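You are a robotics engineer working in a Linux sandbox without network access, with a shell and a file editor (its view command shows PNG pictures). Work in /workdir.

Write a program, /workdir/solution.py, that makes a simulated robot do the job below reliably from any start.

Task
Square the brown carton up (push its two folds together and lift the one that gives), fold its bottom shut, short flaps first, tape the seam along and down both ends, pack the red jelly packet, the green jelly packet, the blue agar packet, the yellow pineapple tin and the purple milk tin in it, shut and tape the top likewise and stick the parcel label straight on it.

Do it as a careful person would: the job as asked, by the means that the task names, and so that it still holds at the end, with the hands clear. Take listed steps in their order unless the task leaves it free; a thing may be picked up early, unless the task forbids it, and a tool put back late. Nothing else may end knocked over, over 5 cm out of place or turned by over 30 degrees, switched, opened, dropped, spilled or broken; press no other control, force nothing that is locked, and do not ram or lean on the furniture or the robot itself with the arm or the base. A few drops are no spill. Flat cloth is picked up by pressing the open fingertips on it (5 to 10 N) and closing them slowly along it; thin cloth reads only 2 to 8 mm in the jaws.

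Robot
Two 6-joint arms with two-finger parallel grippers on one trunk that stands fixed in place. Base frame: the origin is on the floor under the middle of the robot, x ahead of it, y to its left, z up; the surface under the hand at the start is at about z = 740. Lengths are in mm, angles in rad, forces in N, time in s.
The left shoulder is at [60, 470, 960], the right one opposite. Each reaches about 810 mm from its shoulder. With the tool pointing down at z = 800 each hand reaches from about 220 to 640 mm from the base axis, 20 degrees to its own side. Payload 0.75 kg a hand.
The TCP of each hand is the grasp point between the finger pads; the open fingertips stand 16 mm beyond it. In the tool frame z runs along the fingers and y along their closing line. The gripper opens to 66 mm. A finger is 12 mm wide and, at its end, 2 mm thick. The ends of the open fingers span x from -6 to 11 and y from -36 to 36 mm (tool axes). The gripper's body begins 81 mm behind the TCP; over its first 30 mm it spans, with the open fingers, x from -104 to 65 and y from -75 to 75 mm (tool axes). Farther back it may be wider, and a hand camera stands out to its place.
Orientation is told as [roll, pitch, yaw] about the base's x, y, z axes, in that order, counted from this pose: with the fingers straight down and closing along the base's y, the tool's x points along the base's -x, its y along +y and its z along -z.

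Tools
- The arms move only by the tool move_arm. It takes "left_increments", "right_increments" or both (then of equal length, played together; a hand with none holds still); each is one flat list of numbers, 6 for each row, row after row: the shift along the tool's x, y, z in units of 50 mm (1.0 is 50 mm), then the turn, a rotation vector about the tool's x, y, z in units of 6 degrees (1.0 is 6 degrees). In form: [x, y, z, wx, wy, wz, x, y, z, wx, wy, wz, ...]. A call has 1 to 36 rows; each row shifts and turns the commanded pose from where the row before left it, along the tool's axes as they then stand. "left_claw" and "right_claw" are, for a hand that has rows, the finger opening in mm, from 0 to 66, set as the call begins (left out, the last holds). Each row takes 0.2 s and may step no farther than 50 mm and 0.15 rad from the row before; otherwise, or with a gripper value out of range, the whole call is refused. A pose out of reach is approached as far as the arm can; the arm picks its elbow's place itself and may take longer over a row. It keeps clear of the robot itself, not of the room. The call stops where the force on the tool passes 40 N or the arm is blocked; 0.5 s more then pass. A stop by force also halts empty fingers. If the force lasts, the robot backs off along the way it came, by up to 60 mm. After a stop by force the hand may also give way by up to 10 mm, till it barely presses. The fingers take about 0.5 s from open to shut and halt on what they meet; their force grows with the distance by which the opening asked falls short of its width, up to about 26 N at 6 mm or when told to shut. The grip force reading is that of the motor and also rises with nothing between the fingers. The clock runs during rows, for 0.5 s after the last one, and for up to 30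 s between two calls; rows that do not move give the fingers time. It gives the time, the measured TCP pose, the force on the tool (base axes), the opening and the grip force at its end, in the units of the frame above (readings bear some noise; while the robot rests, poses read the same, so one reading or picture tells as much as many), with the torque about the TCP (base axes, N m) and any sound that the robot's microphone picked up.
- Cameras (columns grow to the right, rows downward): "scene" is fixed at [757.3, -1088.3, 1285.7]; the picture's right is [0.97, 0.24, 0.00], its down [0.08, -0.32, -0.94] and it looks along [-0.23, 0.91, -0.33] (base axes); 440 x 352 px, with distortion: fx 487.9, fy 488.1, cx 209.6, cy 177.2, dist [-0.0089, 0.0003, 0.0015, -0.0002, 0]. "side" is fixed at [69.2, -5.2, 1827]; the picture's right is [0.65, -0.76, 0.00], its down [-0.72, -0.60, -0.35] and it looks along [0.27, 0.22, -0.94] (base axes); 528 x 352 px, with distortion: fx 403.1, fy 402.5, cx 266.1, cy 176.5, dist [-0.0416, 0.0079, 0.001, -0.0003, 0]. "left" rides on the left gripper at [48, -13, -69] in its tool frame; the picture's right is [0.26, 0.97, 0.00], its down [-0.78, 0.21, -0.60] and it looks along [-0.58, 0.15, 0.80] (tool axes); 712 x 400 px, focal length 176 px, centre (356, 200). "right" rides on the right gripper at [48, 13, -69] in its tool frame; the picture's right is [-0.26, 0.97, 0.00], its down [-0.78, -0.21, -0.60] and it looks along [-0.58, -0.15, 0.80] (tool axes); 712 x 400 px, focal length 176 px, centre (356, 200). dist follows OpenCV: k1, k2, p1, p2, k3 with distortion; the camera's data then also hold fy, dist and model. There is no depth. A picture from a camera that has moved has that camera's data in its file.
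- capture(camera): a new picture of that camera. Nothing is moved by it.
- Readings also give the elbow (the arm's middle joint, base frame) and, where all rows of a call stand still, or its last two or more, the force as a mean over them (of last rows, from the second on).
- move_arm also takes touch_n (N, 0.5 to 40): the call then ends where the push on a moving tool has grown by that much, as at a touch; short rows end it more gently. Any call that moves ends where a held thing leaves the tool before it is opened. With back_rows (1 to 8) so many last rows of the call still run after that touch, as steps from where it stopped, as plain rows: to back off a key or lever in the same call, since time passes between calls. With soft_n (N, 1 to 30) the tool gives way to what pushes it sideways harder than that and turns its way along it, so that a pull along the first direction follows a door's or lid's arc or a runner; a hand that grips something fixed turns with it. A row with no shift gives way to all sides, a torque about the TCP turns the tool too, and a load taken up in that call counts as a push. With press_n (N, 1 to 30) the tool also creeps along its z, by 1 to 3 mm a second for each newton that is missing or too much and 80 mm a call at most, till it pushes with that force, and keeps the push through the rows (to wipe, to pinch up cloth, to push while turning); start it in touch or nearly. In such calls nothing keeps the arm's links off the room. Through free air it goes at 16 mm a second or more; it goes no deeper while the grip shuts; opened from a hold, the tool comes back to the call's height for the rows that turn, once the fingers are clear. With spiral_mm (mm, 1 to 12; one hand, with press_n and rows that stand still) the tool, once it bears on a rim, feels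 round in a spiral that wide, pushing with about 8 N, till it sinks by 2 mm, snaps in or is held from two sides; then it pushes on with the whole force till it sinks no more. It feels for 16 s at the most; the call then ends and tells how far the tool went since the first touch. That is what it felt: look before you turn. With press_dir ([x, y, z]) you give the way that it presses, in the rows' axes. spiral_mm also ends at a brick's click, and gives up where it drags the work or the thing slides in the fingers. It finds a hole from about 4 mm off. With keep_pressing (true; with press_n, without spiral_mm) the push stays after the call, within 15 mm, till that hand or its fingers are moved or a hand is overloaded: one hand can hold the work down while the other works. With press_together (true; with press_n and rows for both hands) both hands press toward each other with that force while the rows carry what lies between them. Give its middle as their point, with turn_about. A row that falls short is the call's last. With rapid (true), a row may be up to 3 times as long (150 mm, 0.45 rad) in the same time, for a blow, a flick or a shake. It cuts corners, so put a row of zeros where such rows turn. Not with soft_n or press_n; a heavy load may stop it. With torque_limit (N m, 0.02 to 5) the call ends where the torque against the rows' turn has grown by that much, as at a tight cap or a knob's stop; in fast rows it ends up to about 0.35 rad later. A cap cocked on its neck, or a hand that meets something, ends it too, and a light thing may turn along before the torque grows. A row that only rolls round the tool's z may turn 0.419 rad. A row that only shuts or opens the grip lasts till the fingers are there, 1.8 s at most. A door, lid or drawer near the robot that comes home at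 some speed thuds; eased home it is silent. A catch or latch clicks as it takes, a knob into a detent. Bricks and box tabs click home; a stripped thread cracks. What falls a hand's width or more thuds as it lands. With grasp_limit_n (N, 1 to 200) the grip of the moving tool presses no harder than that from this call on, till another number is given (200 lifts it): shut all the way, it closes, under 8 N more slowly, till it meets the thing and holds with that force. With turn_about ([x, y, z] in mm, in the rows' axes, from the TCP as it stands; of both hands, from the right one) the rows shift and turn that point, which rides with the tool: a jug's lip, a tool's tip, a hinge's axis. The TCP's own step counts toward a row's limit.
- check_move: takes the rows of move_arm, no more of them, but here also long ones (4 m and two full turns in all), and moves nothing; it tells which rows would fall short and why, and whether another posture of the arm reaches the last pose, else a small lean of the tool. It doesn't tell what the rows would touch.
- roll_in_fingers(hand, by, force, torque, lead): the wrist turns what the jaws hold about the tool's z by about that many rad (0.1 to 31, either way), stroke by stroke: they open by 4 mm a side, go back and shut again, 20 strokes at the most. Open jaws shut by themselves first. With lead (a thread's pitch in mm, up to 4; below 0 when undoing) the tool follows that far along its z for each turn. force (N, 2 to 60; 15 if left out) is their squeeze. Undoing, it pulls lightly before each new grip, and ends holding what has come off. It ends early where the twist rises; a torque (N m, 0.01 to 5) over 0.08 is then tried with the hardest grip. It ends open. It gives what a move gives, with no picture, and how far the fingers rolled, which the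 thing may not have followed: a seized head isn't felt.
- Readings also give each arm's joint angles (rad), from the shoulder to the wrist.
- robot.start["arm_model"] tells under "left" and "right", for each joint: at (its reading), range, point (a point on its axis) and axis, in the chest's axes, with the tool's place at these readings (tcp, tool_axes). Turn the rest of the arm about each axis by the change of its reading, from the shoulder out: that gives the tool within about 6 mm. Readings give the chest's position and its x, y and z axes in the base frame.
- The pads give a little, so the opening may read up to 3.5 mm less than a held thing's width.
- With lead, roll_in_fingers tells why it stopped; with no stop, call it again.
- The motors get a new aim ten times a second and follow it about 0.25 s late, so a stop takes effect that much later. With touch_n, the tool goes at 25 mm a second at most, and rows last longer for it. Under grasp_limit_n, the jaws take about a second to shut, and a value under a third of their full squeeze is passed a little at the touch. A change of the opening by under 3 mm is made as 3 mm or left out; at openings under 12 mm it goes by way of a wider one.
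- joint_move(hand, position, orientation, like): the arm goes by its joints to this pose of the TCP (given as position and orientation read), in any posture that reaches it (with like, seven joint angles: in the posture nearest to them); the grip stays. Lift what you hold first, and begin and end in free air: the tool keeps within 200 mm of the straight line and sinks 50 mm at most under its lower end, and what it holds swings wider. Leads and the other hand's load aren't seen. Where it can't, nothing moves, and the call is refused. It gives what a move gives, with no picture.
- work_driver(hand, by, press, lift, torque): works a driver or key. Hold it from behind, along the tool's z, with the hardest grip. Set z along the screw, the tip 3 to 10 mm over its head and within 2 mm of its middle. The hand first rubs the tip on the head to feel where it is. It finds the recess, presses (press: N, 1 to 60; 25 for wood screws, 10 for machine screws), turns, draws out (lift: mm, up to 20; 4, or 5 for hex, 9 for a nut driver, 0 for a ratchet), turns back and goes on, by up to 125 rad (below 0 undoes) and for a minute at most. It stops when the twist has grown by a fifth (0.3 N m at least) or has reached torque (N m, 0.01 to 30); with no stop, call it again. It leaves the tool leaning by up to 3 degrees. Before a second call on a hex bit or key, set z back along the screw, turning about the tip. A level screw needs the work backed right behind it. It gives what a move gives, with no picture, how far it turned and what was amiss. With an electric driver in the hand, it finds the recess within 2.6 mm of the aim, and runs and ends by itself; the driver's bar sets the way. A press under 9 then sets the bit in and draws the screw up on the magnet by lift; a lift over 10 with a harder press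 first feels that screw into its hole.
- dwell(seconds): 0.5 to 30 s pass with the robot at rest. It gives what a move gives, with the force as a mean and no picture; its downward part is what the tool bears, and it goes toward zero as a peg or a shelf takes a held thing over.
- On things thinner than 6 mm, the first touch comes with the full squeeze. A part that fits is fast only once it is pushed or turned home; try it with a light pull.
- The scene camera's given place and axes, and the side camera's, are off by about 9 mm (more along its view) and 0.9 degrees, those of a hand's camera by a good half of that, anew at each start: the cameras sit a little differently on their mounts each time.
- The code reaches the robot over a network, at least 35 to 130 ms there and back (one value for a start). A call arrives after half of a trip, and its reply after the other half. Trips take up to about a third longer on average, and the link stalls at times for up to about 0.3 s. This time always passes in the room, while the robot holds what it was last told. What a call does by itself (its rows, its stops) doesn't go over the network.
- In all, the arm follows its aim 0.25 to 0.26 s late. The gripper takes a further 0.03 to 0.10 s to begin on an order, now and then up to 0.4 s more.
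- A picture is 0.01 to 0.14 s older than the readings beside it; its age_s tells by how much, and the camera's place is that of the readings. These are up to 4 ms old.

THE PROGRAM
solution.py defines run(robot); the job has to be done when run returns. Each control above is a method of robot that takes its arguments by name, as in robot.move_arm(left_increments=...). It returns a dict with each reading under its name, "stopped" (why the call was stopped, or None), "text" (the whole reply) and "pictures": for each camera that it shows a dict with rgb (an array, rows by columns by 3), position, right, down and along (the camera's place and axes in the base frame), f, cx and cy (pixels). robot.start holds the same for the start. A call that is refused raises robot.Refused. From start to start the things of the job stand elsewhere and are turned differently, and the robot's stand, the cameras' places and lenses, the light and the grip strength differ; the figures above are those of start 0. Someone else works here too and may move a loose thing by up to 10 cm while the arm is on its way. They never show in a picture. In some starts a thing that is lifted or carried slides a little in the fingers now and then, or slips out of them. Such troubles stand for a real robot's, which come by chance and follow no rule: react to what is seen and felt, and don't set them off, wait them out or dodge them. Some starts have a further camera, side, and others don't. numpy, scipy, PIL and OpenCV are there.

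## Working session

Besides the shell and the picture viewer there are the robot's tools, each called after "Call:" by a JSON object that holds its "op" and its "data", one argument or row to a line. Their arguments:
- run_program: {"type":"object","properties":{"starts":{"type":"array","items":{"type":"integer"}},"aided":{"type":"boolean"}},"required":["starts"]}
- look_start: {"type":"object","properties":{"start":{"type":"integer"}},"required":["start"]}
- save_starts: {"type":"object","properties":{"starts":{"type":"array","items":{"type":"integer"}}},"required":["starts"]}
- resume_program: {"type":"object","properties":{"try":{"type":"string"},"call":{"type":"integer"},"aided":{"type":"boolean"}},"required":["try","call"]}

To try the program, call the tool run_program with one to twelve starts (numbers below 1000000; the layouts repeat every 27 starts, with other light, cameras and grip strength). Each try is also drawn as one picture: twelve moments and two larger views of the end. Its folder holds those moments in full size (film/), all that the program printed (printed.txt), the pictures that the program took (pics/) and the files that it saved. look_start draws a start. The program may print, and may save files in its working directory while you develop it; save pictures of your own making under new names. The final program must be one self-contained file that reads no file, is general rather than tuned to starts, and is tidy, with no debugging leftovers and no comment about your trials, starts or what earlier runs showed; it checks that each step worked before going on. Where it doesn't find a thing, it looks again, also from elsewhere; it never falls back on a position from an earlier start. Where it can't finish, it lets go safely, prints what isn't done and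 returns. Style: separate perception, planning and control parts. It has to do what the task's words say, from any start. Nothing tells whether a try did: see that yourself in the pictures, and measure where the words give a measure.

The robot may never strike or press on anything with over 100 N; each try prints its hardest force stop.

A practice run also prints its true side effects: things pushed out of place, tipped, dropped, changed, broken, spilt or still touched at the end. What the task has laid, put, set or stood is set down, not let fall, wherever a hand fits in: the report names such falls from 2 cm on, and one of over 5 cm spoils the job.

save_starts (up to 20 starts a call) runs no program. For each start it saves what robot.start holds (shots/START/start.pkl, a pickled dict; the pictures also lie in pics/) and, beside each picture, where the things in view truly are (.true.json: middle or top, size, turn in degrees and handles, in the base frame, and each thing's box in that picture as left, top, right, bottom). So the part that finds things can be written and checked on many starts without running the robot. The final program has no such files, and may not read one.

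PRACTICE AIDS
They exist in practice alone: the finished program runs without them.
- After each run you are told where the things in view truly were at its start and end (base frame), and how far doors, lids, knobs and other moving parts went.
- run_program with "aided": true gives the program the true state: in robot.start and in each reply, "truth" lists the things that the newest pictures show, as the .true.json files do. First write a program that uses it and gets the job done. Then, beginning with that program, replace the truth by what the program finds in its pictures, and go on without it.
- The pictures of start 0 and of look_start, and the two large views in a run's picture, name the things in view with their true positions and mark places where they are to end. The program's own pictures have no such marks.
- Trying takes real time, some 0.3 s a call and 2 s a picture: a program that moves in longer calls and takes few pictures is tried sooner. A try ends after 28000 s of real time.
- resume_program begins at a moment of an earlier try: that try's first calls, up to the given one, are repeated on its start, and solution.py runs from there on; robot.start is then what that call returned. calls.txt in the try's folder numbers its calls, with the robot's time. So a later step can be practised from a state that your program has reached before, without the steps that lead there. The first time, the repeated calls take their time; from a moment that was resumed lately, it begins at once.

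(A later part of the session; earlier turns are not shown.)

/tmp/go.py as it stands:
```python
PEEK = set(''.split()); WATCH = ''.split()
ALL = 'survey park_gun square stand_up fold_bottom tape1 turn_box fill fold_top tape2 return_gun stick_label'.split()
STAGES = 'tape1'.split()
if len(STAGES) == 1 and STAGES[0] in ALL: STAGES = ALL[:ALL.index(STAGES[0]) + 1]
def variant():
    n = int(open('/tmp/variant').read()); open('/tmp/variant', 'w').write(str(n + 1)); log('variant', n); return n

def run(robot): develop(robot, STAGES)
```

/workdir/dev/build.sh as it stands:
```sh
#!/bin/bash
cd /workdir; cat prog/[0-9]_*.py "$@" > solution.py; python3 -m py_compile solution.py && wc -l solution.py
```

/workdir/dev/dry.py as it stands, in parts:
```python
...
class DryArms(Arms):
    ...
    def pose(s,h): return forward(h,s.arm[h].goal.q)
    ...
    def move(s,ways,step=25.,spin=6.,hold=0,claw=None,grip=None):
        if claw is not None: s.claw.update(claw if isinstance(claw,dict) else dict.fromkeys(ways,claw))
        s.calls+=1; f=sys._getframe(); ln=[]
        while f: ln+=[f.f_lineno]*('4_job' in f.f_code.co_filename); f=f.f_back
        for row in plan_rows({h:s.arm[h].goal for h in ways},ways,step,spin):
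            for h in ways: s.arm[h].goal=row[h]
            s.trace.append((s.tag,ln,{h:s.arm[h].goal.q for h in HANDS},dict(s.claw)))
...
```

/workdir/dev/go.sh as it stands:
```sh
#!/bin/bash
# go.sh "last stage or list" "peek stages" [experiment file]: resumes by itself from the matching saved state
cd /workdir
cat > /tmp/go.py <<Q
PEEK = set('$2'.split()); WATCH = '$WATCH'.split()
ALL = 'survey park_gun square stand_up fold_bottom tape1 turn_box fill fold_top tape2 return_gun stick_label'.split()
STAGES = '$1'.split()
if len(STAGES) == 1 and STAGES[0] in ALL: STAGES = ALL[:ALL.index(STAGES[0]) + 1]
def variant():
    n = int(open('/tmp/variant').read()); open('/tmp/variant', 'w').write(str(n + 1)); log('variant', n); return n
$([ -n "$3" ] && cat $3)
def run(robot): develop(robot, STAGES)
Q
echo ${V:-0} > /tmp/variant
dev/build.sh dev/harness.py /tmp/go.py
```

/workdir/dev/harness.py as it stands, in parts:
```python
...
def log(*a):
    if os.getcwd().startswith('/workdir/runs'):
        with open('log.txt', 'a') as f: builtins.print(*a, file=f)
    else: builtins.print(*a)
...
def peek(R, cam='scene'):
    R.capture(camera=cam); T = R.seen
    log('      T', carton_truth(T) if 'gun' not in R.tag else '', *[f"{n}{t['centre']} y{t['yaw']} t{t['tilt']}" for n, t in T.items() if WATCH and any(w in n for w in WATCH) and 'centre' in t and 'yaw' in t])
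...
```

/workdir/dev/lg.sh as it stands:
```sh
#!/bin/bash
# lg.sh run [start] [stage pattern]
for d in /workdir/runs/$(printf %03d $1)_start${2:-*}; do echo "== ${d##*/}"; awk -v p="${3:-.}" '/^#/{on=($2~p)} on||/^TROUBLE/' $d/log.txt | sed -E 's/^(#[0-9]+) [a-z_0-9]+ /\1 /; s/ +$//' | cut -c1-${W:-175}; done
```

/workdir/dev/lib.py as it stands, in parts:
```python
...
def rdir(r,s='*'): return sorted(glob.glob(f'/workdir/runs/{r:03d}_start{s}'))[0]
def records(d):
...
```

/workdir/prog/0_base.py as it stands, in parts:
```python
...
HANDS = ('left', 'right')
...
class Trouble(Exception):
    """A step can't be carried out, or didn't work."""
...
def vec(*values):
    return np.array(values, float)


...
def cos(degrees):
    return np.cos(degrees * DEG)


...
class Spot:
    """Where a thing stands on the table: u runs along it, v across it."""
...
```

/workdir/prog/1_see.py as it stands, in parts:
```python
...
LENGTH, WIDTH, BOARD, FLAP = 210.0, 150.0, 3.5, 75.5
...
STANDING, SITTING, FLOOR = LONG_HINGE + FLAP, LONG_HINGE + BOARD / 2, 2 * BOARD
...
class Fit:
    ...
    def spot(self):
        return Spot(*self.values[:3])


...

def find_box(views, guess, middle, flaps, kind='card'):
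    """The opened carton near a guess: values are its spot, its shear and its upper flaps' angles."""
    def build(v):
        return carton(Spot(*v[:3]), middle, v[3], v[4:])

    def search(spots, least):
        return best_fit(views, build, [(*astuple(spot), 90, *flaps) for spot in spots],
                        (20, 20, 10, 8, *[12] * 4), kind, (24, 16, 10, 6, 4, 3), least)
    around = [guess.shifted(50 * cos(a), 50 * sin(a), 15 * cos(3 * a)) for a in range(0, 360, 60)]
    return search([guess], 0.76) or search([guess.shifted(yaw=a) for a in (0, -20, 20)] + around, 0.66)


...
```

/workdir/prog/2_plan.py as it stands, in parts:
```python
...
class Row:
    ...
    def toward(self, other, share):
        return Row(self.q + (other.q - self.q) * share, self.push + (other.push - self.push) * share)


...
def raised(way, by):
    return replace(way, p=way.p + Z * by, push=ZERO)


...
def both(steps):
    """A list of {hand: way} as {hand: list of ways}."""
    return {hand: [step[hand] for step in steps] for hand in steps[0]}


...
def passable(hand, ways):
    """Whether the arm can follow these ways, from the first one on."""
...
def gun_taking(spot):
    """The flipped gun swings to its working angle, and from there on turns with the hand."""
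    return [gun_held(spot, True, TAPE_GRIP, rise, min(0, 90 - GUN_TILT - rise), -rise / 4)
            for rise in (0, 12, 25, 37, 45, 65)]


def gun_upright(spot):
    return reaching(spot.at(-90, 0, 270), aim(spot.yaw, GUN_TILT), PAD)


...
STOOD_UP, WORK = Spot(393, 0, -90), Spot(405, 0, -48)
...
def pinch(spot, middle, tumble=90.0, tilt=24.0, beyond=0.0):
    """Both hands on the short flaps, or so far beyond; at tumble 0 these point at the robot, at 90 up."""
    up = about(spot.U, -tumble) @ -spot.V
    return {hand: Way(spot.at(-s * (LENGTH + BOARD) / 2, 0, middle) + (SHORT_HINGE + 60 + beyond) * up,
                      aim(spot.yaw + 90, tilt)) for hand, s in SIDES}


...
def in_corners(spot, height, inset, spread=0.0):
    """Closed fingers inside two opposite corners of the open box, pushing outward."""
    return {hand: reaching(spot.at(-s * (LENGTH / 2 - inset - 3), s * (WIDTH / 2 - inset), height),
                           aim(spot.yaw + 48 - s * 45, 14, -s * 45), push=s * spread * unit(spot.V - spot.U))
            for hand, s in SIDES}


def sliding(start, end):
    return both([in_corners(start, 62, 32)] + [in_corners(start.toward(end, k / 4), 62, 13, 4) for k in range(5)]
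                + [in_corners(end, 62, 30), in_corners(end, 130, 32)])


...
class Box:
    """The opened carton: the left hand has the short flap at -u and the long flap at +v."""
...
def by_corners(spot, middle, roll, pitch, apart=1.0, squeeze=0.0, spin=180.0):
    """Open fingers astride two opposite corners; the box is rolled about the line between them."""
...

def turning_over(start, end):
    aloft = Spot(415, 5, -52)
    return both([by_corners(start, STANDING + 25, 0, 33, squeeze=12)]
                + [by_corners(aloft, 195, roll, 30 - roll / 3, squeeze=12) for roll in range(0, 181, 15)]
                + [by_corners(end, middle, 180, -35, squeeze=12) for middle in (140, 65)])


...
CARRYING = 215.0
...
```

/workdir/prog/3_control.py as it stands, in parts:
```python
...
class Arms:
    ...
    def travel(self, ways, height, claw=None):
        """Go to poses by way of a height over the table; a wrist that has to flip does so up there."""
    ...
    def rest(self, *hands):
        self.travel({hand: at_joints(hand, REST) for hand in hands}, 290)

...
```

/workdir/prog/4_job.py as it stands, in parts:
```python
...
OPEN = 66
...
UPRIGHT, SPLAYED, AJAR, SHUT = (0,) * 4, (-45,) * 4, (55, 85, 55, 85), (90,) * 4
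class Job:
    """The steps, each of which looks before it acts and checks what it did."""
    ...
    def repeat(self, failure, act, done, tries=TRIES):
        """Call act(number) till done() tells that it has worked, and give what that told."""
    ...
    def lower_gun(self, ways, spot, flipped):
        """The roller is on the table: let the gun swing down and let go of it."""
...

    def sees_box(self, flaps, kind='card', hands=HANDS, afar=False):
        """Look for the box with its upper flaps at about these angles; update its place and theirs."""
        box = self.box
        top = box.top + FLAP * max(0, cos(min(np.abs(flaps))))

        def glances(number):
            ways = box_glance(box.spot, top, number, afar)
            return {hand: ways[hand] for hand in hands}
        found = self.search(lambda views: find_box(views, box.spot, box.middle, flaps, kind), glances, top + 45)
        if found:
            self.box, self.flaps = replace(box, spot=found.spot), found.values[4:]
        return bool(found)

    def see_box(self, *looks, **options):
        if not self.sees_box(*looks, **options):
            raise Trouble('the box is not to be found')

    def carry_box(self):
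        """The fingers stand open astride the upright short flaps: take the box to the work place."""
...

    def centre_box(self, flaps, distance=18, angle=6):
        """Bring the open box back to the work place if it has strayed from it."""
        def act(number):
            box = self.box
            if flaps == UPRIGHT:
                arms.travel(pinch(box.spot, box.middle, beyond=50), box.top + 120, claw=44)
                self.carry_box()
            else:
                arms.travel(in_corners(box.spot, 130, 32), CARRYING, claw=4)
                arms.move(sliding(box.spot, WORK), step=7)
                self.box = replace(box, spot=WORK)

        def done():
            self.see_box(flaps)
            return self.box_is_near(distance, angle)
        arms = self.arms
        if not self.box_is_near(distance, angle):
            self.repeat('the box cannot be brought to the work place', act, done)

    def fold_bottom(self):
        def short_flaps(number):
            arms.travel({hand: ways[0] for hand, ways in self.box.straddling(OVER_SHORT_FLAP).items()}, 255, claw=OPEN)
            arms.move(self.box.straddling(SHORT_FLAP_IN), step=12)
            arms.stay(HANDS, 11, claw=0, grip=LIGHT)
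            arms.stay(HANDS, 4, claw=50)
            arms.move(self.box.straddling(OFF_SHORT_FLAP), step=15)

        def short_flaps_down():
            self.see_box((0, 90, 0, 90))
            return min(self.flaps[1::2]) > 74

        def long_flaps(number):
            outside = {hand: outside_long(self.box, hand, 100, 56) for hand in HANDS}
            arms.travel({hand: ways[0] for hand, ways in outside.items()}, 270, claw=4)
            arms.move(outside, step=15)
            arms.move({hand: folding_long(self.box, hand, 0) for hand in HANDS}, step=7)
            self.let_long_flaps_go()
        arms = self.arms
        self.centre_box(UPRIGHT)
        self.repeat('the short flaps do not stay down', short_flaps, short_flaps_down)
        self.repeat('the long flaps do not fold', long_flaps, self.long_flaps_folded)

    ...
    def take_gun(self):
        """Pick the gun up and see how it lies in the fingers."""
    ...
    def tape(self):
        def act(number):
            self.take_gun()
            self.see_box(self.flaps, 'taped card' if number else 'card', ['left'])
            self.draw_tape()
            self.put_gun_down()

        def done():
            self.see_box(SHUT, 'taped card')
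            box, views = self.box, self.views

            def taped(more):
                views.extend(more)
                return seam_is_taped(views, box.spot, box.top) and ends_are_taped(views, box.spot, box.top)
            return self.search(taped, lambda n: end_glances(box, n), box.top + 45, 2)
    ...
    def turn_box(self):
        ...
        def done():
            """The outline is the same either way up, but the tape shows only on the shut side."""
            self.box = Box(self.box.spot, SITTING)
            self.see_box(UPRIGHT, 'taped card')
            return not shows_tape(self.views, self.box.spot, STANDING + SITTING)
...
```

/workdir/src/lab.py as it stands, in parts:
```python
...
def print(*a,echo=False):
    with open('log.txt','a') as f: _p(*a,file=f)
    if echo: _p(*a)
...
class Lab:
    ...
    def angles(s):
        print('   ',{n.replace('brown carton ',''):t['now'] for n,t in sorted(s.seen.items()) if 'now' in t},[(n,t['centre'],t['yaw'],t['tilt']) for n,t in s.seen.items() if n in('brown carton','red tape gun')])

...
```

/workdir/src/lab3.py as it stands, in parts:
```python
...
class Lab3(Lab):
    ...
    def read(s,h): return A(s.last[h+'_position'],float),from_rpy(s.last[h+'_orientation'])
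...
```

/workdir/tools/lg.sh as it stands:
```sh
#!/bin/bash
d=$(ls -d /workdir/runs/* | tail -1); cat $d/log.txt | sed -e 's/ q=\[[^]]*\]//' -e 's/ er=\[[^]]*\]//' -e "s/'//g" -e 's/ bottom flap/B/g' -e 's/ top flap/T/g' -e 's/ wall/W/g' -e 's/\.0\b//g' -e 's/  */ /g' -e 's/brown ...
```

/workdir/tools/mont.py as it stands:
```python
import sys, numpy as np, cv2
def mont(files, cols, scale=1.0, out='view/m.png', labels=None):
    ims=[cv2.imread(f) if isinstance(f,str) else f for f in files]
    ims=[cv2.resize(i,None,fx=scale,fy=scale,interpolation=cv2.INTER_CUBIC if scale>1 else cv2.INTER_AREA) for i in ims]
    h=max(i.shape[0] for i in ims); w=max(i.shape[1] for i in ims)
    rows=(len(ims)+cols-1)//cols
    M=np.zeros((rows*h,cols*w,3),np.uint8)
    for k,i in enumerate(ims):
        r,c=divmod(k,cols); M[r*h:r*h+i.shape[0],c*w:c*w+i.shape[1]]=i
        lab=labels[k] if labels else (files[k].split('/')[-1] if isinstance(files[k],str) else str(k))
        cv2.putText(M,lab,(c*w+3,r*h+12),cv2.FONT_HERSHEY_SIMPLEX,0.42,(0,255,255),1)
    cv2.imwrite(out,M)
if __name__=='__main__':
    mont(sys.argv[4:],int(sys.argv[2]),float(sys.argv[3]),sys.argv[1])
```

```bash
cd /workdir && python3 - <<'E'
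def sub(f, a, b):
    s = open(f).read(); assert s.count(a) == 1, (f, a, s.count(a)); open(f, 'w').write(s.replace(a, b))
P, J, S = 'prog/2_plan.py', 'prog/4_job.py', 'prog/1_see.py'
sub(S, '''def find_box(views, guess, middle, flaps, kind='card'):
    """The opened carton near a guess: values are its spot, its shear and its upper flaps' angles."""''',
'''def find_box(views, guess, middle, looks, kind):
    """The opened carton near a guess: values are its spot, its shear and its upper flaps' angles.

    looks are the ways in which those flaps may stand.
    """''')
sub(S, "[(*astuple(spot), 90, *flaps) for spot in spots],", "[(*astuple(spot), 90, *flaps) for spot in spots for flaps in looks],")
sub(P, '''def turning_over(start, end):''', '''def shifting(box, end):
    """The box slides along the table between the hands, whichever way its flaps stand."""
    def step(share, apart, squeeze=0, rise=0):
        return by_corners(box.spot.toward(end, share), max(box.middle, 91) + rise, 0, 35, apart, squeeze, spin=0)
    return [step(0, 70, rise=80), step(0, 45), step(0, 4), *(step(k / 4, 1, 9) for k in range(5)),
            step(1, 4), step(1, 45), step(1, 70, rise=80)]


def turning_over(start, end):''')
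sub(J, '''    def sees_box(self, flaps, kind='card', hands=HANDS, afar=False):
        """Look for the box with its upper flaps at about these angles; update its place and theirs."""
        box = self.box
        top = box.top + FLAP * max(0, cos(min(np.abs(flaps))))
''', '''    def sees_box(self, *looks, kind='card', hands=HANDS, afar=False):
        """Look for the box, its upper flaps at about one of these sets of angles; update its place and theirs."""
        box = self.box
        top = box.top + FLAP * max(0, cos(np.abs(looks[0]).min()))
''')
sub(J, "find_box(views, box.spot, box.middle, flaps, kind), glances", "find_box(views, box.spot, box.middle, looks, kind), glances")
sub(J, "replace(box, spot=found.spot), found.values[4:]", "replace(box, spot=found.spot), tuple(found.values[4:])")
sub(J, '''    def centre_box(self, flaps, distance=18, angle=6):
        """Bring the open box back to the work place if it has strayed from it."""
        def act(number):
            box = self.box
            if flaps == UPRIGHT:
                arms.travel(pinch(box.spot, box.middle, beyond=50), box.top + 120, claw=44)
                self.carry_box()
            else:
                arms.travel(in_corners(box.spot, 130, 32), CARRYING, claw=4)
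                arms.move(sliding(box.spot, WORK), step=7)
                self.box = replace(box, spot=WORK)

        def done():
            self.see_box(flaps)
''', '''    def centre_box(self, flaps, distance=18, angle=6, kind='card'):
        """Bring the box back to the work place if it has strayed from it."""
        def act(number):
            box = self.box
            if flaps == UPRIGHT:
                arms.travel(pinch(box.spot, box.middle, beyond=50), box.top + 120, claw=44)
                self.carry_box()
            elif flaps == SPLAYED:
                arms.travel(in_corners(box.spot, 130, 32), CARRYING, claw=4)
                arms.move(sliding(box.spot, WORK), step=7)
            else:
                ways = shifting(box, WORK)
                arms.travel(ways[0], box.top + 120, claw=OPEN)
                arms.move(both(ways[1:]), step=8)
            self.box = replace(box, spot=WORK)

        def done():
            self.see_box(flaps, kind=kind)
''')
sub(J, '''        def short_flaps(number):
''', '''        def short_flaps(number):
            self.centre_box(self.flaps if number else UPRIGHT)
''')
sub(J, '''            self.see_box((0, 90, 0, 90))
''', '''            self.see_box(*((0, right, 0, left) for right in (90, 10) for left in (90, 10)))
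''')
sub(J, '''        def long_flaps(number):
''', '''        def long_flaps(number):
            self.centre_box(self.flaps, 30, 8)
''')
sub(J, '''        self.centre_box(UPRIGHT)
        self.repeat('the short flaps''', '''        self.repeat('the short flaps''')
sub(J, '''            self.take_gun()
            self.see_box(self.flaps, 'taped card' if number else 'card', ['left'])
''', '''            kind = 'taped card' if number else 'card'
            self.centre_box(self.flaps, 35, 8, kind)
            self.take_gun()
            self.see_box(self.flaps, kind=kind, hands=['left'])
''')
s = open(J).read()
s = s.replace("self.see_box(SHUT, 'taped card')", "self.see_box(SHUT, kind='taped card')").replace("self.see_box(UPRIGHT, 'taped card')", "self.see_box(UPRIGHT, kind='taped card')")
open(J, 'w').write(s)
E
grep -n "see_box\|sees_box" prog/4_job.py; cat dev/dry.py; grep -h -B3 "^DONE fold_\(top\|bottom\)" runs/10[0-2]_*/log.txt | grep "fit card" | awk '{print $3,$4,$5,$6}' | tr '\n' ';'
```

```text
306:        self.repeat('the carton does not stand', act, lambda: self.sees_box(UPRIGHT))
310:    def sees_box(self, *looks, kind='card', hands=HANDS, afar=False):
323:    def see_box(self, *looks, **options):
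324:        if not self.sees_box(*looks, **options):
358:            self.see_box(flaps, kind=kind)
374:            self.see_box(*((0, right, 0, left) for right in (90, 10) for left in (90, 10)))
393:        self.see_box(AJAR)
455:            self.see_box(self.flaps, kind=kind, hands=['left'])
460:            self.see_box(SHUT, kind='taped card')
488:            self.see_box(UPRIGHT, kind='taped card')
503:            self.see_box(SPLAYED)
533:            self.see_box(SPLAYED, hands=[other for other in HANDS if other != hand], afar=True)
553:            self.see_box(SPLAYED, hands=[nearer_hand(self.goods[good])])
583:        self.see_box(SPLAYED)
618:        self.see_box(SHUT, kind='taped card')
"""Plays the job on a perfect robot with nominal perception, for reach and clearance."""
exec(open('/workdir/dev/lib.py').read())
def layout(s):
    T={}
    for f in glob.glob(f'/workdir/shots/{s}/pics/*.true.json'):
        d=json.load(open(f)); d=d if isinstance(d,list) else d.get('things',d)
        for t in d: T[t['name']]=t
    S=lambda t,dy=0:Spot(*t['centre'][:2],t['yaw']+dy)
    tin=S(T['purple milk tin']); y0=min(range(-365,-160,50),key=lambda y:abs(y-130-tin.y))
    return dict(goods={g:replace(S(T[g.name]),yaw=0) if g.lid else S(T[g.name]) for g in GOODS},label=S(T['parcel label'],90),
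        gun=Spot(510 if tin.x>415 else 460,y0,10).shifted(v=-17),carton=S(T['brown carton']) if 'brown carton' in T else Spot(460,y0+335,-90))
class DryArms(Arms):
    def __init__(s,cal):
        s.arm={h:Arm(h,cal) for h in HANDS}; s.trace=[]; s.tag=''; s.sounds=[]; s.claw=dict.fromkeys(HANDS,66); s.calls=0
        for h in HANDS: s.arm[h].goal=Row(REST*(MIRROR if h=='left' else 1),ZERO)
    def pose(s,h): return forward(h,s.arm[h].goal.q)
    def gap(s,h): return s.claw[h]
    def view(s,h): s.calls+=1
    def wait(s,t): pass
    def jump(s,h,q):
        s.calls+=1; s.arm[h].goal=Row(q,ZERO); s.trace.append((s.tag,[0],{h:s.arm[h].goal.q for h in HANDS},dict(s.claw)))
    def move(s,ways,step=25.,spin=6.,hold=0,claw=None,grip=None):
        if claw is not None: s.claw.update(claw if isinstance(claw,dict) else dict.fromkeys(ways,claw))
        s.calls+=1; f=sys._getframe(); ln=[]
        while f: ln+=[f.f_lineno]*('4_job' in f.f_code.co_filename); f=f.f_back
        for row in plan_rows({h:s.arm[h].goal for h in ways},ways,step,spin):
            for h in ways: s.arm[h].goal=row[h]
            s.trace.append((s.tag,ln,{h:s.arm[h].goal.q for h in HANDS},dict(s.claw)))
exec(open('/workdir/dev/dryjob.py').read())
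def hull(g):
    f=[(x,y*(g/2+t),z) for x in(-6,6) for y in(-1,1) for z,t in((16,2),(0,8),(-20,20),(-40,28))]
    return np.array(f+[(x,y,z) for x in(-30,0,30) for y in(-75,0,75) for z in(-81,-110)]+[(-104,y,z) for y in(-30,30) for z in(-85,-130)]+[(65,y,z) for y in(-30,30) for z in(-62,-110)]+[(x,y,z) for x in(-35,35) for y in(-35,35) for z in(-160,-220)],float)
def clear(job,L):
    out={}
    for tag,n,q,claw in job.arms.trace:
        P={h:forward(h,q[h]) for h in HANDS}; H={h:hull(claw[h])@P[h].R.T+P[h].p for h in HANDS}
        def note(k,v):
            if v<out.get((tag,k),(1e9,))[0]: out[tag,k]=(v,n)
        note('hands',np.linalg.norm(H['left'][:,None]-H['right'],axis=2).min()-10)
        for h in HANDS:
            note(h[0]+' reach',590-np.linalg.norm(P[h].pivots[3]-SHOULDER[h]))
            def boxd(S,half,top): d=np.abs((H[h]-S.at())@about(Z,S.yaw)-[0,0,top/2])-[*half,top/2]; return (np.linalg.norm(np.maximum(d,0),axis=1)+np.minimum(d.max(1),0)).min()
            if 'label' not in tag: note(h[0]+' feeder',boxd(L['label'].shifted(u=12),(72,60),76))
            if tag in BEFORE:
                for g,S in L['goods'].items(): note(h[0]+' '+g.kind,boxd(S,(g.length/2,g.width/2),g.height))
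            note(h[0]+' leaflet',(668+(H[h][:,2]-740)*.36-H[h][:,0])[H[h][:,2]<1015].min(initial=999))
            note(h[0]+' platform',boxd(Spot(100,0,0),(100,600),120))
    return out
if __name__=='__main__':
    worst={}
    for s in range(27):
        L=layout(s); job=DryJob(L)
        for name in sys.argv[1].split():
            job.arms.tag=name
            try: getattr(job,name.rstrip('12'))()
            except Trouble as e:
                import traceback; fr=[f for f in traceback.extract_tb(e.__traceback__) if '4_job' in f.filename]
                print(s,name,e,[f.lineno for f in fr]); break
        for k,(v,n) in clear(job,L).items():
            if v<worst.get(k,(1e9,))[0]: worst[k]=(v,s,n)
    for k,v in worst.items():
        if v[0]<15: print(k,'%.0f layout %d line %s'%v)
    print('calls',job.arms.calls,'rows',len(job.arms.trace))
[397 -5 -52 93;[404 0 -48 88;[402 20 -49 93;[404 3 -47 87;[402 21 -49 93;[404 3 -47 88;[400 18 -52 93;[404 3 -48 87;[397 3 -52 93;[403 0 -49 87;[405 13 -49 93;[406 2 -48 88;[405 26 -48 93;[403 2 -47 88;[403 17 -49 93;[404 2 -47 87;[405 19 -50 93;[404 1 -47 87;[405 2 -46 88;[404 21 -50 93;[402 0 -45 87;[399 14 -50 93;
```

```bash
cd /workdir && python3 - <<'E'
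def sub(f, a, b):
    s = open(f).read(); assert s.count(a) == 1, (f, a, s.count(a)); open(f, 'w').write(s.replace(a, b))
J='prog/4_job.py'
sub(J, '''            self.see_box(SHUT, kind='taped card')
            box, views''', '''            self.see_box(SHUT, AJAR, kind='taped card')
            box, views''')
sub(J, '''        self.see_box(SHUT, kind='taped card')
        arms.rest('right')
''', '''        self.see_box(SHUT, kind='taped card')
        self.centre_box(SHUT, 35, 8, 'taped card')
        arms.rest('right')
''')
E
cat dev/dryjob.py; cat > /tmp/t2.py <<'E'
exec(open('/workdir/dev/lib.py').read())
for mid in (STANDING,SITTING):
  for dy in (-40,-20,0,20,40):
    row=''
    for dx in (-80,-40,0,40,80,120):
        row+=' '
        for y in (-120,-80,-40,0,40,80,120):
            w=both(shifting(Box(Spot(405+dx,y,-48+dy),mid),WORK))
            row+='.' if all(passable(h,w[h]) for h in HANDS) else 'x'
    print(int(mid),dy,row)
E
python3 /tmp/t2.py
```

```text
BEFORE='park_gun bring_carton square stand_up fold_bottom tape1 turn_box splay'.split()
def find_box(views,guess,middle,flaps=(0,0,0,0),*a,**k): return Fit(np.r_[astuple(guess),90,flaps],ZERO,1,99)
def find_lying(views,near,shear): return Fit(np.r_[astuple(near),shear],ZERO,1,99)
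def find_gun(views,near,flipped): return near,flipped
Sought.find=lambda s,views,near:near
def best_fit(views,build,guesses,*a,**k): return Fit(np.array(list(guesses)[0],float),ZERO,1,99)
shows_in_box=seam_is_taped=ends_are_taped=lambda *a:True
shows_tape=lambda *a:False
class DryJob(Job):
    def __init__(s,L):
        globals()['Arms']=lambda r,c:DryArms(c); Job.__init__(s,None); s.__dict__.update(L); s.goods=dict(s.goods)
    def holds_gun(s): return True
    def span(s): return 360 if np.linalg.norm(s.arms.arm['left'].goal.push)<16 else 300
    def look(s,ways,height=0):
        try: return Job.look(s,ways,height)
        except Unreachable as e: print('   look:',s.arms.tag,e); raise
    def let_go(s): raise Trouble('let go: %r'%sys.exc_info()[1])
def find_good(views,good,near): return near
DryArms.gap=lambda s,h: s.fake
DryArms.fake=3
_pack=Job.pack
def pack(s,g): s.arms.fake=g.width; _pack(s,g); s.arms.fake=3
Job.pack=pack
log=lambda *a:None
121 -40  xxxxxxx xxxxxxx xxxxxxx xxxxxxx xxxxxxx xxxxxxx
121 -20  ....... ....... ....... ....... xx..... xxxxxxx
121 0  ....... ....... ....... ....... ....... .......
121 20  ....... ....... ....... ......x ....xxx xxxxxxx
121 40  xxxxxxx xxxxxxx xxxxxxx xxxxxxx xxxxxxx xxxxxxx
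47 -40  xxxxxxx xxxxxxx xxxxxxx xxxxxxx xxxxxxx xxxxxxx
47 -20  xx....x ....... ....... ....... xx..... xxxxxxx
47 0  ....... ....... ....... ....... ....... .......
47 20  .....xx ....... ....... ......x ....xxx xxxxxxx
47 40  xxxxxxx xxxxxxx xxxxxxx xxxxxxx xxxxxxx xxxxxxx
```

```bash
cd /workdir && cat > /tmp/exp1.py <<'E'
def stray(job):
    end = Spot(385, -50, -30) if job.box.middle == STANDING else Spot(440, 60, -64)
    ways = shifting(job.box, end)
    job.arms.travel(ways[0], job.box.top + 120, claw=OPEN)
    job.arms.move(both(ways[1:]), step=8)
    job.see_box(job.flaps)
    peek(job.arms.robot)
Job.stray = stray
E
dev/go.sh "fold_top stray tape2 return_gun stick_label" "" /tmp/exp1.py
```

```text
2436 solution.py
```

Call:
{"op": "resume_program", "data": {
  "try": "102_start184",
  "call": 312,
  "aided": true
}}

```text
start 184: the program ran to its end; ended at 968 s after 151 calls; force stops 0; side effects: none; picture: runs/106_start184/film.png
truly, at the start (base frame, mm): brown carton middle [471.0, -35.0, 742.0], turned -89.0 degrees; red jelly packet middle [324.0, 194.0, 755.0], turned -108.0 degrees; brown carton inside top [431.0, -35.0, 818.0], turned -89.0 degrees; green jelly packet middle [403.0, 228.0, 755.0], turned -87.0 degrees; blue agar packet middle [424.0, 354.0, 752.0], turned -99.0 degrees; yellow pineapple tin middle [310.0, 335.0, 758.0], turned -73.0 degrees; purple milk tin middle [398.0, -493.0, 757.0], turned -91.0 degrees; parcel label middle [568.0, 245.0, 815.0], turned -77.0 degrees; brown carton back bottom flap middle [389.0, -186.0, 751.0], turned to 0.0 degrees (shut 90.0, open 0.0); brown carton front bottom flap middle [387.0, -36.0, 742.0], turned to 0.0 degrees (shut 90.0, open 0.0); brown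 carton left bottom flap middle [390.0, -6.0, 748.0], turned to 0.0 degrees (shut 90.0, open 0.0); brown carton back wall middle [473.0, -185.0, 751.0], turned to 178.0 degrees (shut 90.0, open 0.0); brown carton left wall middle [470.0, -5.0, 748.0], turned to 2.0 degrees (shut 90.0, open 0.0); label feeder middle [594.0, 250.0, 777.0], turned -77.0 degrees; brown carton back top flap middle [557.0, -183.0, 751.0], turned to 0.0 degrees (shut 90.0, open 0.0); brown carton front top flap middle [554.0, -34.0, 742.0], turned to 0.0 degrees (shut 90.0, open 0.0)
truly, at the end (base frame, mm): brown carton middle [459.0, 56.0, 787.0], turned -48.0 degrees; red jelly packet middle [469.0, -17.0, 762.0], turned -46.0 degrees; brown carton inside top [402.0, 4.0, 748.0], turned -48.0 degrees; blue agar packet middle [339.0, 30.0, 759.0], turned -48.0 degrees; yellow pineapple tin middle [390.0, 79.0, 765.0], turned -44.0 degrees; purple milk tin middle [415.0, 20.0, 761.0], turned -70.0 degrees; parcel label middle [568.0, 245.0, 815.0], turned -77.0 degrees; red tape gun middle [427.0, -687.0, 789.0], turned -91.0 degrees; label feeder middle [594.0, 250.0, 777.0], turned -77.0 degrees
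truly, parts that move: brown carton back bottom flap turns from 90 (shut) to 0 (open) degrees: 0 at the start, -1.5 to 90.5 on the way, 90.1 at the end; brown carton front bottom flap turns from 90 (shut) to 0 (open) degrees: 0 at the start, -1.4 to 90.5 on the way, 90.1 at the end; brown carton left bottom flap turns from 90 (shut) to 0 (open) degrees: 0 at the start, -1.5 to 172 on the way, 89.8 at the end; brown carton back wall turns from 90 (shut) to 0 (open) degrees: 178 at the start, 45 to 178 on the way, 92.5 at the end; brown carton left wall turns from 90 (shut) to 0 (open) degrees: 2 at the start, 2 to 135 on the way, 87.5 at the end; brown carton back top flap turns from 90 (shut) to 0 (open) degrees: 0 at the start, -79.2 to 90.3 on the way, 90.3 at the end; brown carton front top flap turns from 90 (shut) to 0 (open) degrees: 0 at the start, -70.3 to 90.5 on the way, 90.3 at the end; brown carton left top flap turns from 90 (shut) to 0 (open) degrees: 0 at the start, -72.4 to 114.3 on the way, 90 at the end
stray 319; tape2 367; TROUBLE return_gun Trouble('the tape gun is not to be found')
```

```bash
cd /workdir && W=190 dev/lg.sh 106 | grep -v "fit gun None" | cut -c1-170 | sed -n '1,24p;44,70p'
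```

```text
== 106_start184
#313 l [399 203 897] e[0 0 -1] F[1 -1 4] g66/0 | r [410 -166 898] e[-1 -2 0] F[1 0 4] g66/0
#315 l [479 238 899] e[0 -1 1] F[1 -1 -5] g66/0 | r [401 -119 900] e[0 0 1] F[7 4 -5] g66/0
#316 l [367 137 1000] e[1 1 -2] F[7 -6 0] g66/0 | r [367 -97 1002] e[0 0 1] F[0 1 -4] g66/0
   fit card [440  56 -62  93  51  81  53  86] m0.97 n384 s0.5
      T [507.0, 97.0, 787.0] y-62 t90 sh 87 b:?,?,90,90 t:53,89,52,89
DONE stray 319 [507.0, 97.0, 787.0] y-62 t90 sh 87 b:?,?,90,90 t:53,89,52,89
#320 l [474 238 897] e[1 2 -1] F[0 1 4] g66/0 | r [408 -125 899] e[1 -1 1] F[1 0 3] g66/0
#322 l [393 182 898] e[0 -1 0] F[4 -3 -4] g66/0 | r [415 -183 898] e[-1 0 0] F[6 3 -5] g66/0
#323 l [368 116 1003] e[1 0 1] F[2 -1 -4] g66/0 | r [367 -116 1002] e[0 1 1] F[1 1 -5] g66/0
   fit card [403   0 -48  93  51  84  52  86] m0.98 n379 s0.5
#326 r [579 -631 858] e[-1 -2 -1] F[1 -1 4] g66/0
   fit gun [ 481 -634    1] m0.96 n64 s0.7
#328 r [554 -634 820] e[-1 -1 2] F[12 -4 -4] g54/0
#329 r [541 -634 774] e[1 -1 1] F[12 -3 -3] g51/0
#330 r [540 -633 775] e[0 0 2] F[3 -1 0] g22/11
#331 r [471 -636 914] e[0 -1 -2] F[9 -5 -3] g22/12
#332 r [470 -635 915] e[-1 -1 -1] F[7 -3 -4] g22/30
#333 r [407 -636 948] e[-1 -1 -3] F[7 -4 -5] g22/31
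#334 r [398 -241 1017] e[0 1 2] F[-6 -1 -5] g22/30
#335 l [362 -23 1077] e[2 1 3] F[-5 6 -1] g66/0
   fit gun [53 44 41] m0.88 n98 s0.8
#337 l [365 118 999] e[1 1 -2] F[6 -5 0] g66/0
   fit card [403  -2 -48  92  51  83  53  86] m0.99 n238 s0.7
#360 l [368 67 998] e[0 0 -2] F[1 -1 -5] g66/0
#362 l [363 115 954] e[-2 0 1] F[0 1 3] g66/0 | r [364 -119 953] e[-1 0 0] F[1 1 3] g66/0
   fit taped card [402   1 -48  93  88  89  85  92] m0.95 n291 s0.5
#365 l [291 172 941] e[-1 2 -1] F[5 -5 -1] g66/0 | r [457 -180 943] e[1 -1 0] F[-8 -4 0] g66/0
DONE tape2 367 [459.0, 56.0, 787.0] y-48 t90 sh 88 b:90,?,90,90 t:90,90,90,90
#368 l [420 379 1066] e[0 1 1] F[-7 2 -4] g66/0
#369 r [576 -635 858] e[0 -2 -1] F[2 0 3] g66/0
#371 r [506 -635 909] e[0 -1 0] F[1 0 3] g66/0
   fit gun [ 424 -694   87] m0.84 n37 s0.7
#373 r [428 -598 858] e[-1 1 -1] F[1 0 3] g66/0
#375 r [432 -530 908] e[0 0 -1] F[1 -1 3] g66/0
#377 r [425 -671 908] e[0 -2 -1] F[2 -2 4] g66/0
#379 r [510 -601 907] e[1 2 -2] F[1 0 4] g66/0
#381 r [348 -596 908] e[-1 -1 -1] F[0 0 4] g66/0
#383 r [427 -599 968] e[-2 1 -1] F[-7 2 -2] g66/0
#385 l [306 242 1058] e[3 -2 1] F[1 -1 -1] g66/0 | r [305 -244 1057] e[2 -1 -1] F[6 5 3] g66/0
#388 l [373 356 1059] e[1 0 1] F[3 -2 1] g66/0 | r [372 -357 1057] e[0 -1 -1] F[3 2 2] g66/0
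#391 l [393 487 1059] e[1 1 1] F[-2 0 0] g66/0 | r [391 -488 1057] e[-1 -1 0] F[4 -1 1] g66/0
#394 r [541 -571 857] e[-1 -1 -2] F[2 0 3] g66/0
#396 r [595 -521 909] e[1 3 0] F[2 0 3] g66/0
#398 r [491 -618 908] e[0 -1 -1] F[0 0 3] g66/0
   fit gun [ 432 -514  -91] m0.61 n43 s0.6
#400 r [429 -609 857] e[-1 0 -2] F[1 0 3] g66/0
#402 r [427 -680 908] e[0 -2 -1] F[1 0 3] g66/0
#404 r [433 -538 907] e[2 0 -2] F[2 -1 4] g66/0
#406 r [350 -607 908] e[0 0 -1] F[0 0 3] g66/0
#408 r [509 -610 908] e[0 0 -1] F[1 -1 3] g66/0
```

```bash
cd /workdir && W=190 dev/lg.sh 106 | cut -c1-170 | sed -n '25,44p'; ls runs/106_start184/pics | grep right | tail -42 | head -8
```

```text
   fit card [403  -2 -48  92  51  83  53  86] m0.99 n238 s0.7
#339 l [419 -18 934] e[-1 0 0] F[-7 8 -2] g66/0
#340 l [429 -13 849] e[1 0 0] F[-6 5 20] g66/0
#341 r [289 124 986] e[3 -1 5] F[-3 -11 -4] g22/31
#342 r [307 113 981] e[15 -7 2] F[-6 -4 -5] g24/30 rip
#343 r [343 67 1068] e[4 0 -1] F[4 15 -2] g22/30 rip, snap, rip, rip
#344 r [341 67 1057] e[2 0 4] F[-1 1 15] g22/30 rip
#345 r [356 48 1056] e[3 -4 3] F[2 6 10] g22/30 rip
#346 l [482 90 936] e[2 -1 2] F[11 -6 -3] g66/0
#348 r [552 -173 1008] e[5 -9 -6] F[-8 -1 1] g23/31 rip
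#349 l [377 35 863] e[0 0 1] F[1 0 4] g66/0
#350 l [376 36 850] e[-1 1 1] F[-2 4 27] g66/0
#352 r [599 -222 882] e[-3 2 -2] F[-4 -8 1] g22/31 rip, snap, rip
#353 r [541 -155 970] e[0 2 4] F[12 1 -5] g22/31
#354 r [484 -240 1078] e[4 0 -1] F[9 3 -4] g22/30 snap
#355 l [377 33 908] e[1 -1 1] F[0 -2 -4] g66/0
#356 r [414 -629 960] e[1 0 5] F[0 1 0] g0/24  STOP stopped in row 28 (right hand): the held thing left the tool; the commanded pose is now the measured one
   LETGO Stopped('stopped in row 28 (right hand): the held thing left the tool; the commanded pose is now the
#357 l [377 33 909] e[0 0 0] F[0 0 0] g66/0 | r [414 -629 960] e[0 0 0] F[1 0 3] g66/0
#358 r [388 -627 998] e[-2 2 -6] F[2 0 -4] g66/0
465_right.json
465_right.png
468_right.json
468_right.png
471_right.json
471_right.png
473_right.json
473_right.png
```

```bash
cd /workdir && cat > /tmp/t3.py <<'E'
exec(open('/workdir/dev/lib.py').read())
d=rdir(106); recs=[r for r in records(d) if r['tag']=='return_gun' and r['cam']=='right']
ims=[cv2.imread(r['file'])[:300] for r in recs[:4]]
cv2.imwrite('/workdir/view/m.png',np.vstack([np.hstack(ims[:2]),np.hstack(ims[2:4])]))
for r in recs[:2]: print(r['seen'].get('red tape gun'))
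E
python3 /tmp/t3.py
```

```text
{'name': 'red tape gun', 'centre': [427.0, -687.0, 789.0], 'size': [307.0, 125.0, 58.0], 'yaw': -91.0, 'tilt': 90, 'foot_top_z': [676.0, 903.0], 'handles': [[428.0, -594.0, 772.0]]}
{'name': 'red tape gun', 'centre': [427.0, -687.0, 789.0], 'size': [307.0, 125.0, 58.0], 'yaw': -91.0, 'tilt': 90, 'foot_top_z': [676.0, 903.0], 'handles': [[428.0, -594.0, 772.0]]}
```

View /workdir/view/m.png

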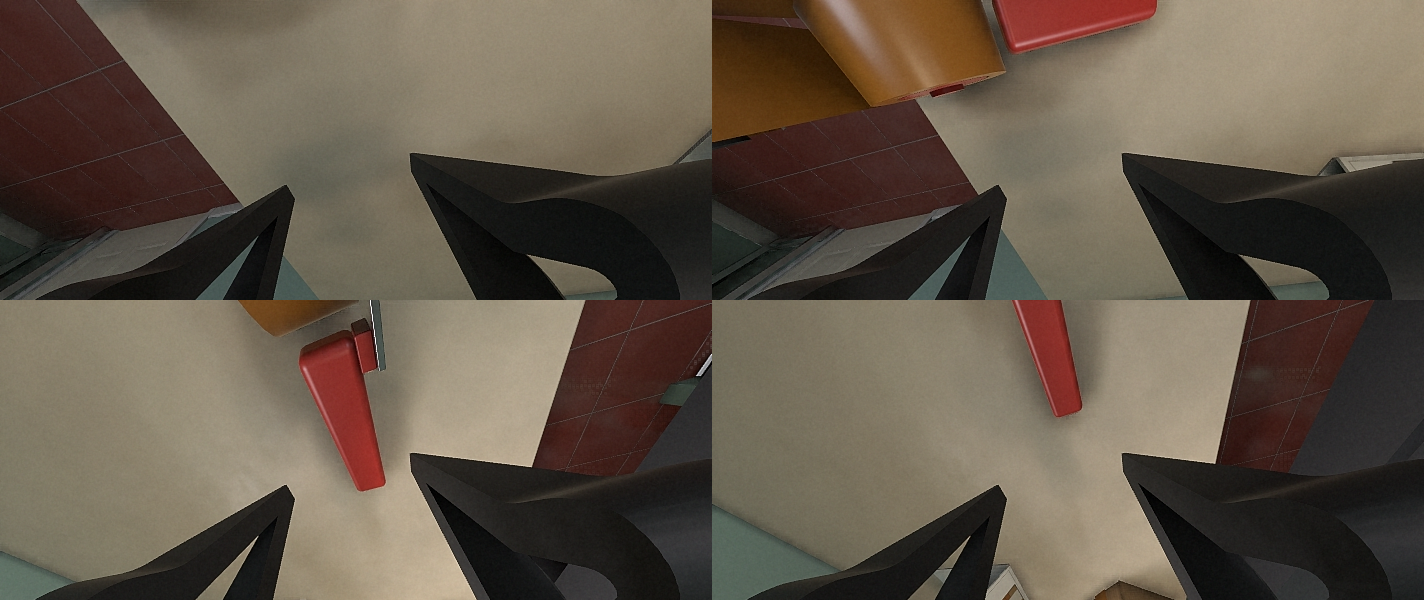

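```bash
cd /workdir && cat > /tmp/exp2.py <<'E'
def gunrel(job, tag):
    R = job.arms.robot; R.capture(camera='scene'); t = R.seen.get('red tape gun')
    if not t: R.capture(camera='right'); t = R.seen.get('red tape gun')
    P = job.arms.pose('right')
    if t: log('   GUN', tag, 'centre', P.R.T @ (vec(*t['centre']) - P.p), 'handle', P.R.T @ (vec(*t['handles'][0]) - P.p), t['foot_top_z'], t['tilt'])
def put(self):
    taking = gun_taking(self.gun_place)
    gunrel(self, 'before')
    for w in [gun_upright(self.gun_place), raised(taking[-1], 40), raised(taking[-1], 20), raised(taking[-1], 10), raised(taking[-1], 4)]:
        self.arms.move({'right': w}, step=20); gunrel(self, 'on')
    self.lower_gun(taking[-2::-1], self.gun_place, True)
Job.put_gun_down = put
_dt = Job.draw_tape
def dt(self): gunrel(self, 'taken'); _dt(self)
Job.draw_tape = dt
E
dev/go.sh "stray tape2" "" /tmp/exp2.py
```

```text
2443 solution.py
```

Call:
{"op": "resume_program", "data": {
  "try": "106_start184",
  "call": 319,
  "aided": true
}}

```text
start 184: the program ran to its end; ended at 843 s after 57 calls; force stops 0; side effects: none; picture: runs/107_start184/film.png
truly, at the start (base frame, mm): brown carton middle [471.0, -35.0, 742.0], turned -89.0 degrees; red jelly packet middle [324.0, 194.0, 755.0], turned -108.0 degrees; brown carton inside top [431.0, -35.0, 818.0], turned -89.0 degrees; green jelly packet middle [403.0, 228.0, 755.0], turned -87.0 degrees; blue agar packet middle [424.0, 354.0, 752.0], turned -99.0 degrees; yellow pineapple tin middle [310.0, 335.0, 758.0], turned -73.0 degrees; purple milk tin middle [398.0, -493.0, 757.0], turned -91.0 degrees; parcel label middle [568.0, 245.0, 815.0], turned -77.0 degrees; brown carton back bottom flap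 middle [389.0, -186.0, 751.0], turned to 0.0 degrees (shut 90.0, open 0.0); brown carton front bottom flap middle [387.0, -36.0, 742.0], turned to 0.0 degrees (shut 90.0, open 0.0); brown carton left bottom flap middle [390.0, -6.0, 748.0], turned to 0.0 degrees (shut 90.0, open 0.0); brown carton back wall middle [473.0, -185.0, 751.0], turned to 178.0 degrees (shut 90.0, open 0.0); brown carton left wall middle [470.0, -5.0, 748.0], turned to 2.0 degrees (shut 90.0, open 0.0); label feeder middle [594.0, 250.0, 777.0], turned -77.0 degrees; brown carton back top flap middle [557.0, -183.0, 751.0], turned to 0.0 degrees (shut 90.0, open 0.0); brown carton front top flap middle [554.0, -34.0, 742.0], turned to 0.0 degrees (shut 90.0, open 0.0)
truly, at the end (base frame, mm): brown carton middle [459.0, 56.0, 787.0], turned -47.0 degrees; red jelly packet middle [470.0, -17.0, 762.0], turned -46.0 degrees; purple milk tin middle [415.0, 20.0, 761.0], turned -70.0 degrees; parcel label middle [568.0, 245.0, 815.0], turned -77.0 degrees; brown carton right top flap middle [450.0, -50.0, 829.0], turned to 90.0 degrees (shut 90.0, open 0.0); brown carton left top flap middle [359.0, 53.0, 829.0], turned to 90.0 degrees (shut 90.0, open 0.0); brown carton left wall middle [332.0, 80.0, 787.0], turned to 87.5 degrees (shut 90.0, open 0.0); brown carton right wall middle [477.0, -77.0, 787.0], turned to 87.5 degrees (shut 90.0, open 0.0); brown carton back top flap middle [379.0, -27.0, 833.0], turned to 90.3 degrees (shut 90.0, open 0.0); brown carton front top flap middle [431.0, 30.0, 833.0], turned to 90.3 degrees (shut 90.0, open 0.0); brown carton back wall middle [351.0, -53.0, 787.0], turned to 92.5 degrees (shut 90.0, open 0.0); brown carton right bottom flap middle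 [450.0, -50.0, 745.0], turned to 89.8 degrees (shut 90.0, open 0.0); brown carton back bottom flap middle [379.0, -27.0, 742.0], turned to 90.1 degrees (shut 90.0, open 0.0); carton leaflet middle [777.0, -84.0, 873.0], turned -100.0 degrees; label feeder middle [594.0, 250.0, 777.0], turned -77.0 degrees
truly, parts that move: brown carton back bottom flap turns from 90 (shut) to 0 (open) degrees: 0 at the start, 0 to 90.1 on the way, 90.1 at the end; brown carton front bottom flap turns from 90 (shut) to 0 (open) degrees: 0 at the start, 0 to 0 on the way, 0 at the end; brown carton left bottom flap turns from 90 (shut) to 0 (open) degrees: 0 at the start, 0 to 0 on the way, 0 at the end; brown carton back wall turns from 90 (shut) to 0 (open) degrees: 178 at the start, 92.5 to 178 on the way, 92.5 at the end; brown carton left wall turns from 90 (shut) to 0 (open) degrees: 2 at the start, 2 to 87.5 on the way, 87.5 at the end; brown carton back top flap turns from 90 (shut) to 0 (open) degrees: 0 at the start, 0 to 90.3 on the way, 90.3 at the end; brown carton front top flap turns from 90 (shut) to 0 (open) degrees: 0 at the start, 0 to 90.4 on the way, 90.3 at the end; brown carton left top flap turns from 90 (shut) to 0 (open) degrees: 88.8 at the start, 88.8 to 90 on the way, 90 at the end
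tape2 376;
```

```bash
cd /workdir && W=190 dev/lg.sh 107 | cut -c1-170 | grep -A14 -E "GUN taken|GUN before" | grep -E "GUN|^#[0-9]+ r"
```

```text
   GUN taken centre [44.2 14.  43.9] handle [-30.   -2.3 -12. ] [801.0, 1110.0] 90
#342 r [288 124 984] e[3 -1 4] F[-3 -11 -4] g22/31
#343 r [307 111 980] e[16 -7 2] F[-6 -6 -4] g24/31 rip
#344 r [342 66 1068] e[4 0 0] F[5 14 -4] g22/29 rip, snap, rip, rip
#345 r [340 66 1056] e[2 0 4] F[2 5 18] g22/30 rip
#346 r [354 48 1056] e[2 -3 4] F[1 8 10] g22/30 rip
#349 r [554 -170 1007] e[5 -9 -6] F[-9 -1 1] g23/31 rip
#353 r [602 -219 881] e[-2 1 -2] F[-4 -7 2] g22/31 snap, rip
#354 r [543 -153 969] e[0 2 5] F[14 0 -4] g22/31
#355 r [488 -238 1077] e[4 1 0] F[10 3 -4] g22/30 snap
   GUN before centre [48.3 13.  44.7] handle [-28.8   1.   -8.6] [852.0, 1185.0] 93
#358 r [388 -630 1017] e[0 -1 1] F[0 0 0] g22/30
   GUN on centre [47.8 14.  47.2] handle [-29.    0.5  -6.9] [793.0, 1107.0] 92
#360 r [412 -629 993] e[0 0 1] F[-6 4 -6] g22/30
   GUN on centre [46.3 13.8 47.2] handle [-30.   -0.3  -8.3] [776.0, 1082.0] 116
#362 r [413 -629 973] e[1 0 2] F[1 -1 0] g22/30
   GUN on centre [45.9 14.1 47.3] handle [-30.1  -0.1  -8.5] [758.0, 1063.0] 116
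#364 r [413 -629 964] e[1 0 3] F[-1 0 0] g22/30
   GUN on centre [46.3 14.4 47.6] handle [-29.9   0.2  -8. ] [748.0, 1053.0] 116
#366 r [413 -629 958] e[1 0 2] F[-1 0 0] g22/30
   GUN on centre [46.2 14.4 47.4] handle [-30.    0.2  -8.2] [741.0, 1047.0] 116
#368 r [545 -629 775] e[0 0 2] F[-10 3 7] g22/13
#369 r [546 -629 773] e[1 0 0] F[-5 1 2] g55/0
#370 r [544 -628 834] e[-1 1 1] F[2 0 -4] g55/0
```

```bash
cd /workdir && ls runs/106_start184 runs/106_start184/film; sed -n '354,358p' runs/106_start184/calls.txt | cut -c1-300; echo; sed -n '342,344p' runs/102_start184/calls.txt | cut -c1-300; grep -l "left the tool" runs/*/log.txt | while read f; do echo $f; grep "left the tool" $f | grep '^#' | cut -c1-120; done | tail -40
```

```text
runs/106_start184:
after_stray.pkl
after_tape2.pkl
calls.txt
film
film.png
log.txt
pics
printed.txt
solution.py
views.pkl

runs/106_start184/film:
00_0s.png
01_44s.png
02_77s.png
03_117s.png
04_172s.png
05_247s.png
06_307s.png
07_437s.png
08_604s.png
09_794s.png
10_884s.png
11_968s.png
354 819.0 s move_arm
355 820.8 s move_arm
356 827.6 s move_arm
357 828.9 s move_arm
358 830.5 s move_arm

342 788.5 s move_arm
343 794.9 s move_arm
344 798.0 s move_arm
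runs/010_start7/log.txt
#31  r p=[427 -52 876] e=[  9.   75.1 -13.4] er=[-12.1   1.5  -0. ] F=[-4 -4 -1] g=40/0 q=[0.71, 0.55, 1.53, 0.64, 0.71,
runs/018_start7/log.txt
#61  r p=[ 438 -111  862] e=[  0.7 -19.7  16.2] er=[ 3.9 -1.   0. ] F=[-1  0  1] g=30/1 q=[0.6, 0.49, 1.68, 0.73, 0.7, 0
runs/059_start7/log.txt
#168  l p=[407 131 934] e=[-2.9 -3.2 -1.8] er=[  1.1 -16.1  -4.2] F=[-2  2  0] g=44/1 q=[-0.37, 0.66, 1.93, -1.89, 1.53,
#168  r p=[ 418 -125  932] e=[-1.7 -0.5 -1.8] er=[ -0.1 -15.6   3.8] F=[ 1  0 -1] g=44/1 q=[0.38, 0.52, 1.9, 1.7, 1.23, 
runs/096_start106/log.txt
#184 fill l [302 232 873] e[-163 250 38] F[2 0 -1] g12/0  STOP stopped in row 5 (left hand): the held thing left the too
#216 fill l [384 340 855] e[37 296 30] F[0 0 0] g7/0  STOP stopped in row 5 (left hand): the held thing left the tool; t
runs/096_start128/log.txt
#219 fill l [321 459 952] e[-68 374 111] F[0 0 0] g32/0 thud STOP stopped in row 9 (left hand): the held thing left the 
runs/097_start161/log.txt
#42 park_gun r [387 -346 875] e[-82 -15 -104] F[-3 -1 -2] g1/0  STOP stopped in row 8 (right hand): the held thing left 
runs/102_start172/log.txt
#186 fill l [361 244 842] e[ 1 1 -113] F[-3 1 0] g32/0  STOP stopped in row 4 (left hand): the held thing left the tool;
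runs/102_start184/log.txt
#81 stand_up l [368 -3 818] e[1 1 -1] F[-1 0 1] g3/14 | r [367 -215 818] e[2 2 -1] F[0 0 1] g3/12  STOP stopped in row 1
#258 fill l [309 342 878] e[ 0 2 -77] F[-2 0 0] g24/0  STOP stopped in row 5 (left hand): the held thing left the tool; 
#344 tape2 r [517 -630 867] e[-28 -1 94] F[-4 2 -1] g22/0  STOP stopped in row 10 (right hand): the held thing left the 
runs/106_start184/log.txt
#356 tape2 r [414 -629 960] e[1 0 5] F[0 1 0] g0/24  STOP stopped in row 28 (right hand): the held thing left the tool; 
```

```bash
cd /workdir && cat > /tmp/exp2.py <<'E'
def gunrel(job, tag):
    R = job.arms.robot; R.capture(camera='scene'); t = R.seen.get('red tape gun')
    P = job.arms.pose('right')
    if t: log('   GUN', tag, 'centre', P.R.T @ (vec(*t['centre']) - P.p), 'handle', P.R.T @ (vec(*t['handles'][0]) - P.p), t['foot_top_z'], t['tilt'])
def put(self):
    taking = gun_taking(self.gun_place)
    try: self.arms.move({'right': [gun_upright(self.gun_place), raised(taking[-1], 70), raised(taking[-1], 34)]}, step=20, hold=5)
    finally: gunrel(self, 'on')
    self.arms.move({'right': raised(taking[-1], 4)}, step=20); gunrel(self, 'down')
    raise Trouble('end')
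Job.put_gun_down = put
E
dev/go.sh "stray tape2" "" /tmp/exp2.py
```

```text
2439 solution.py
```

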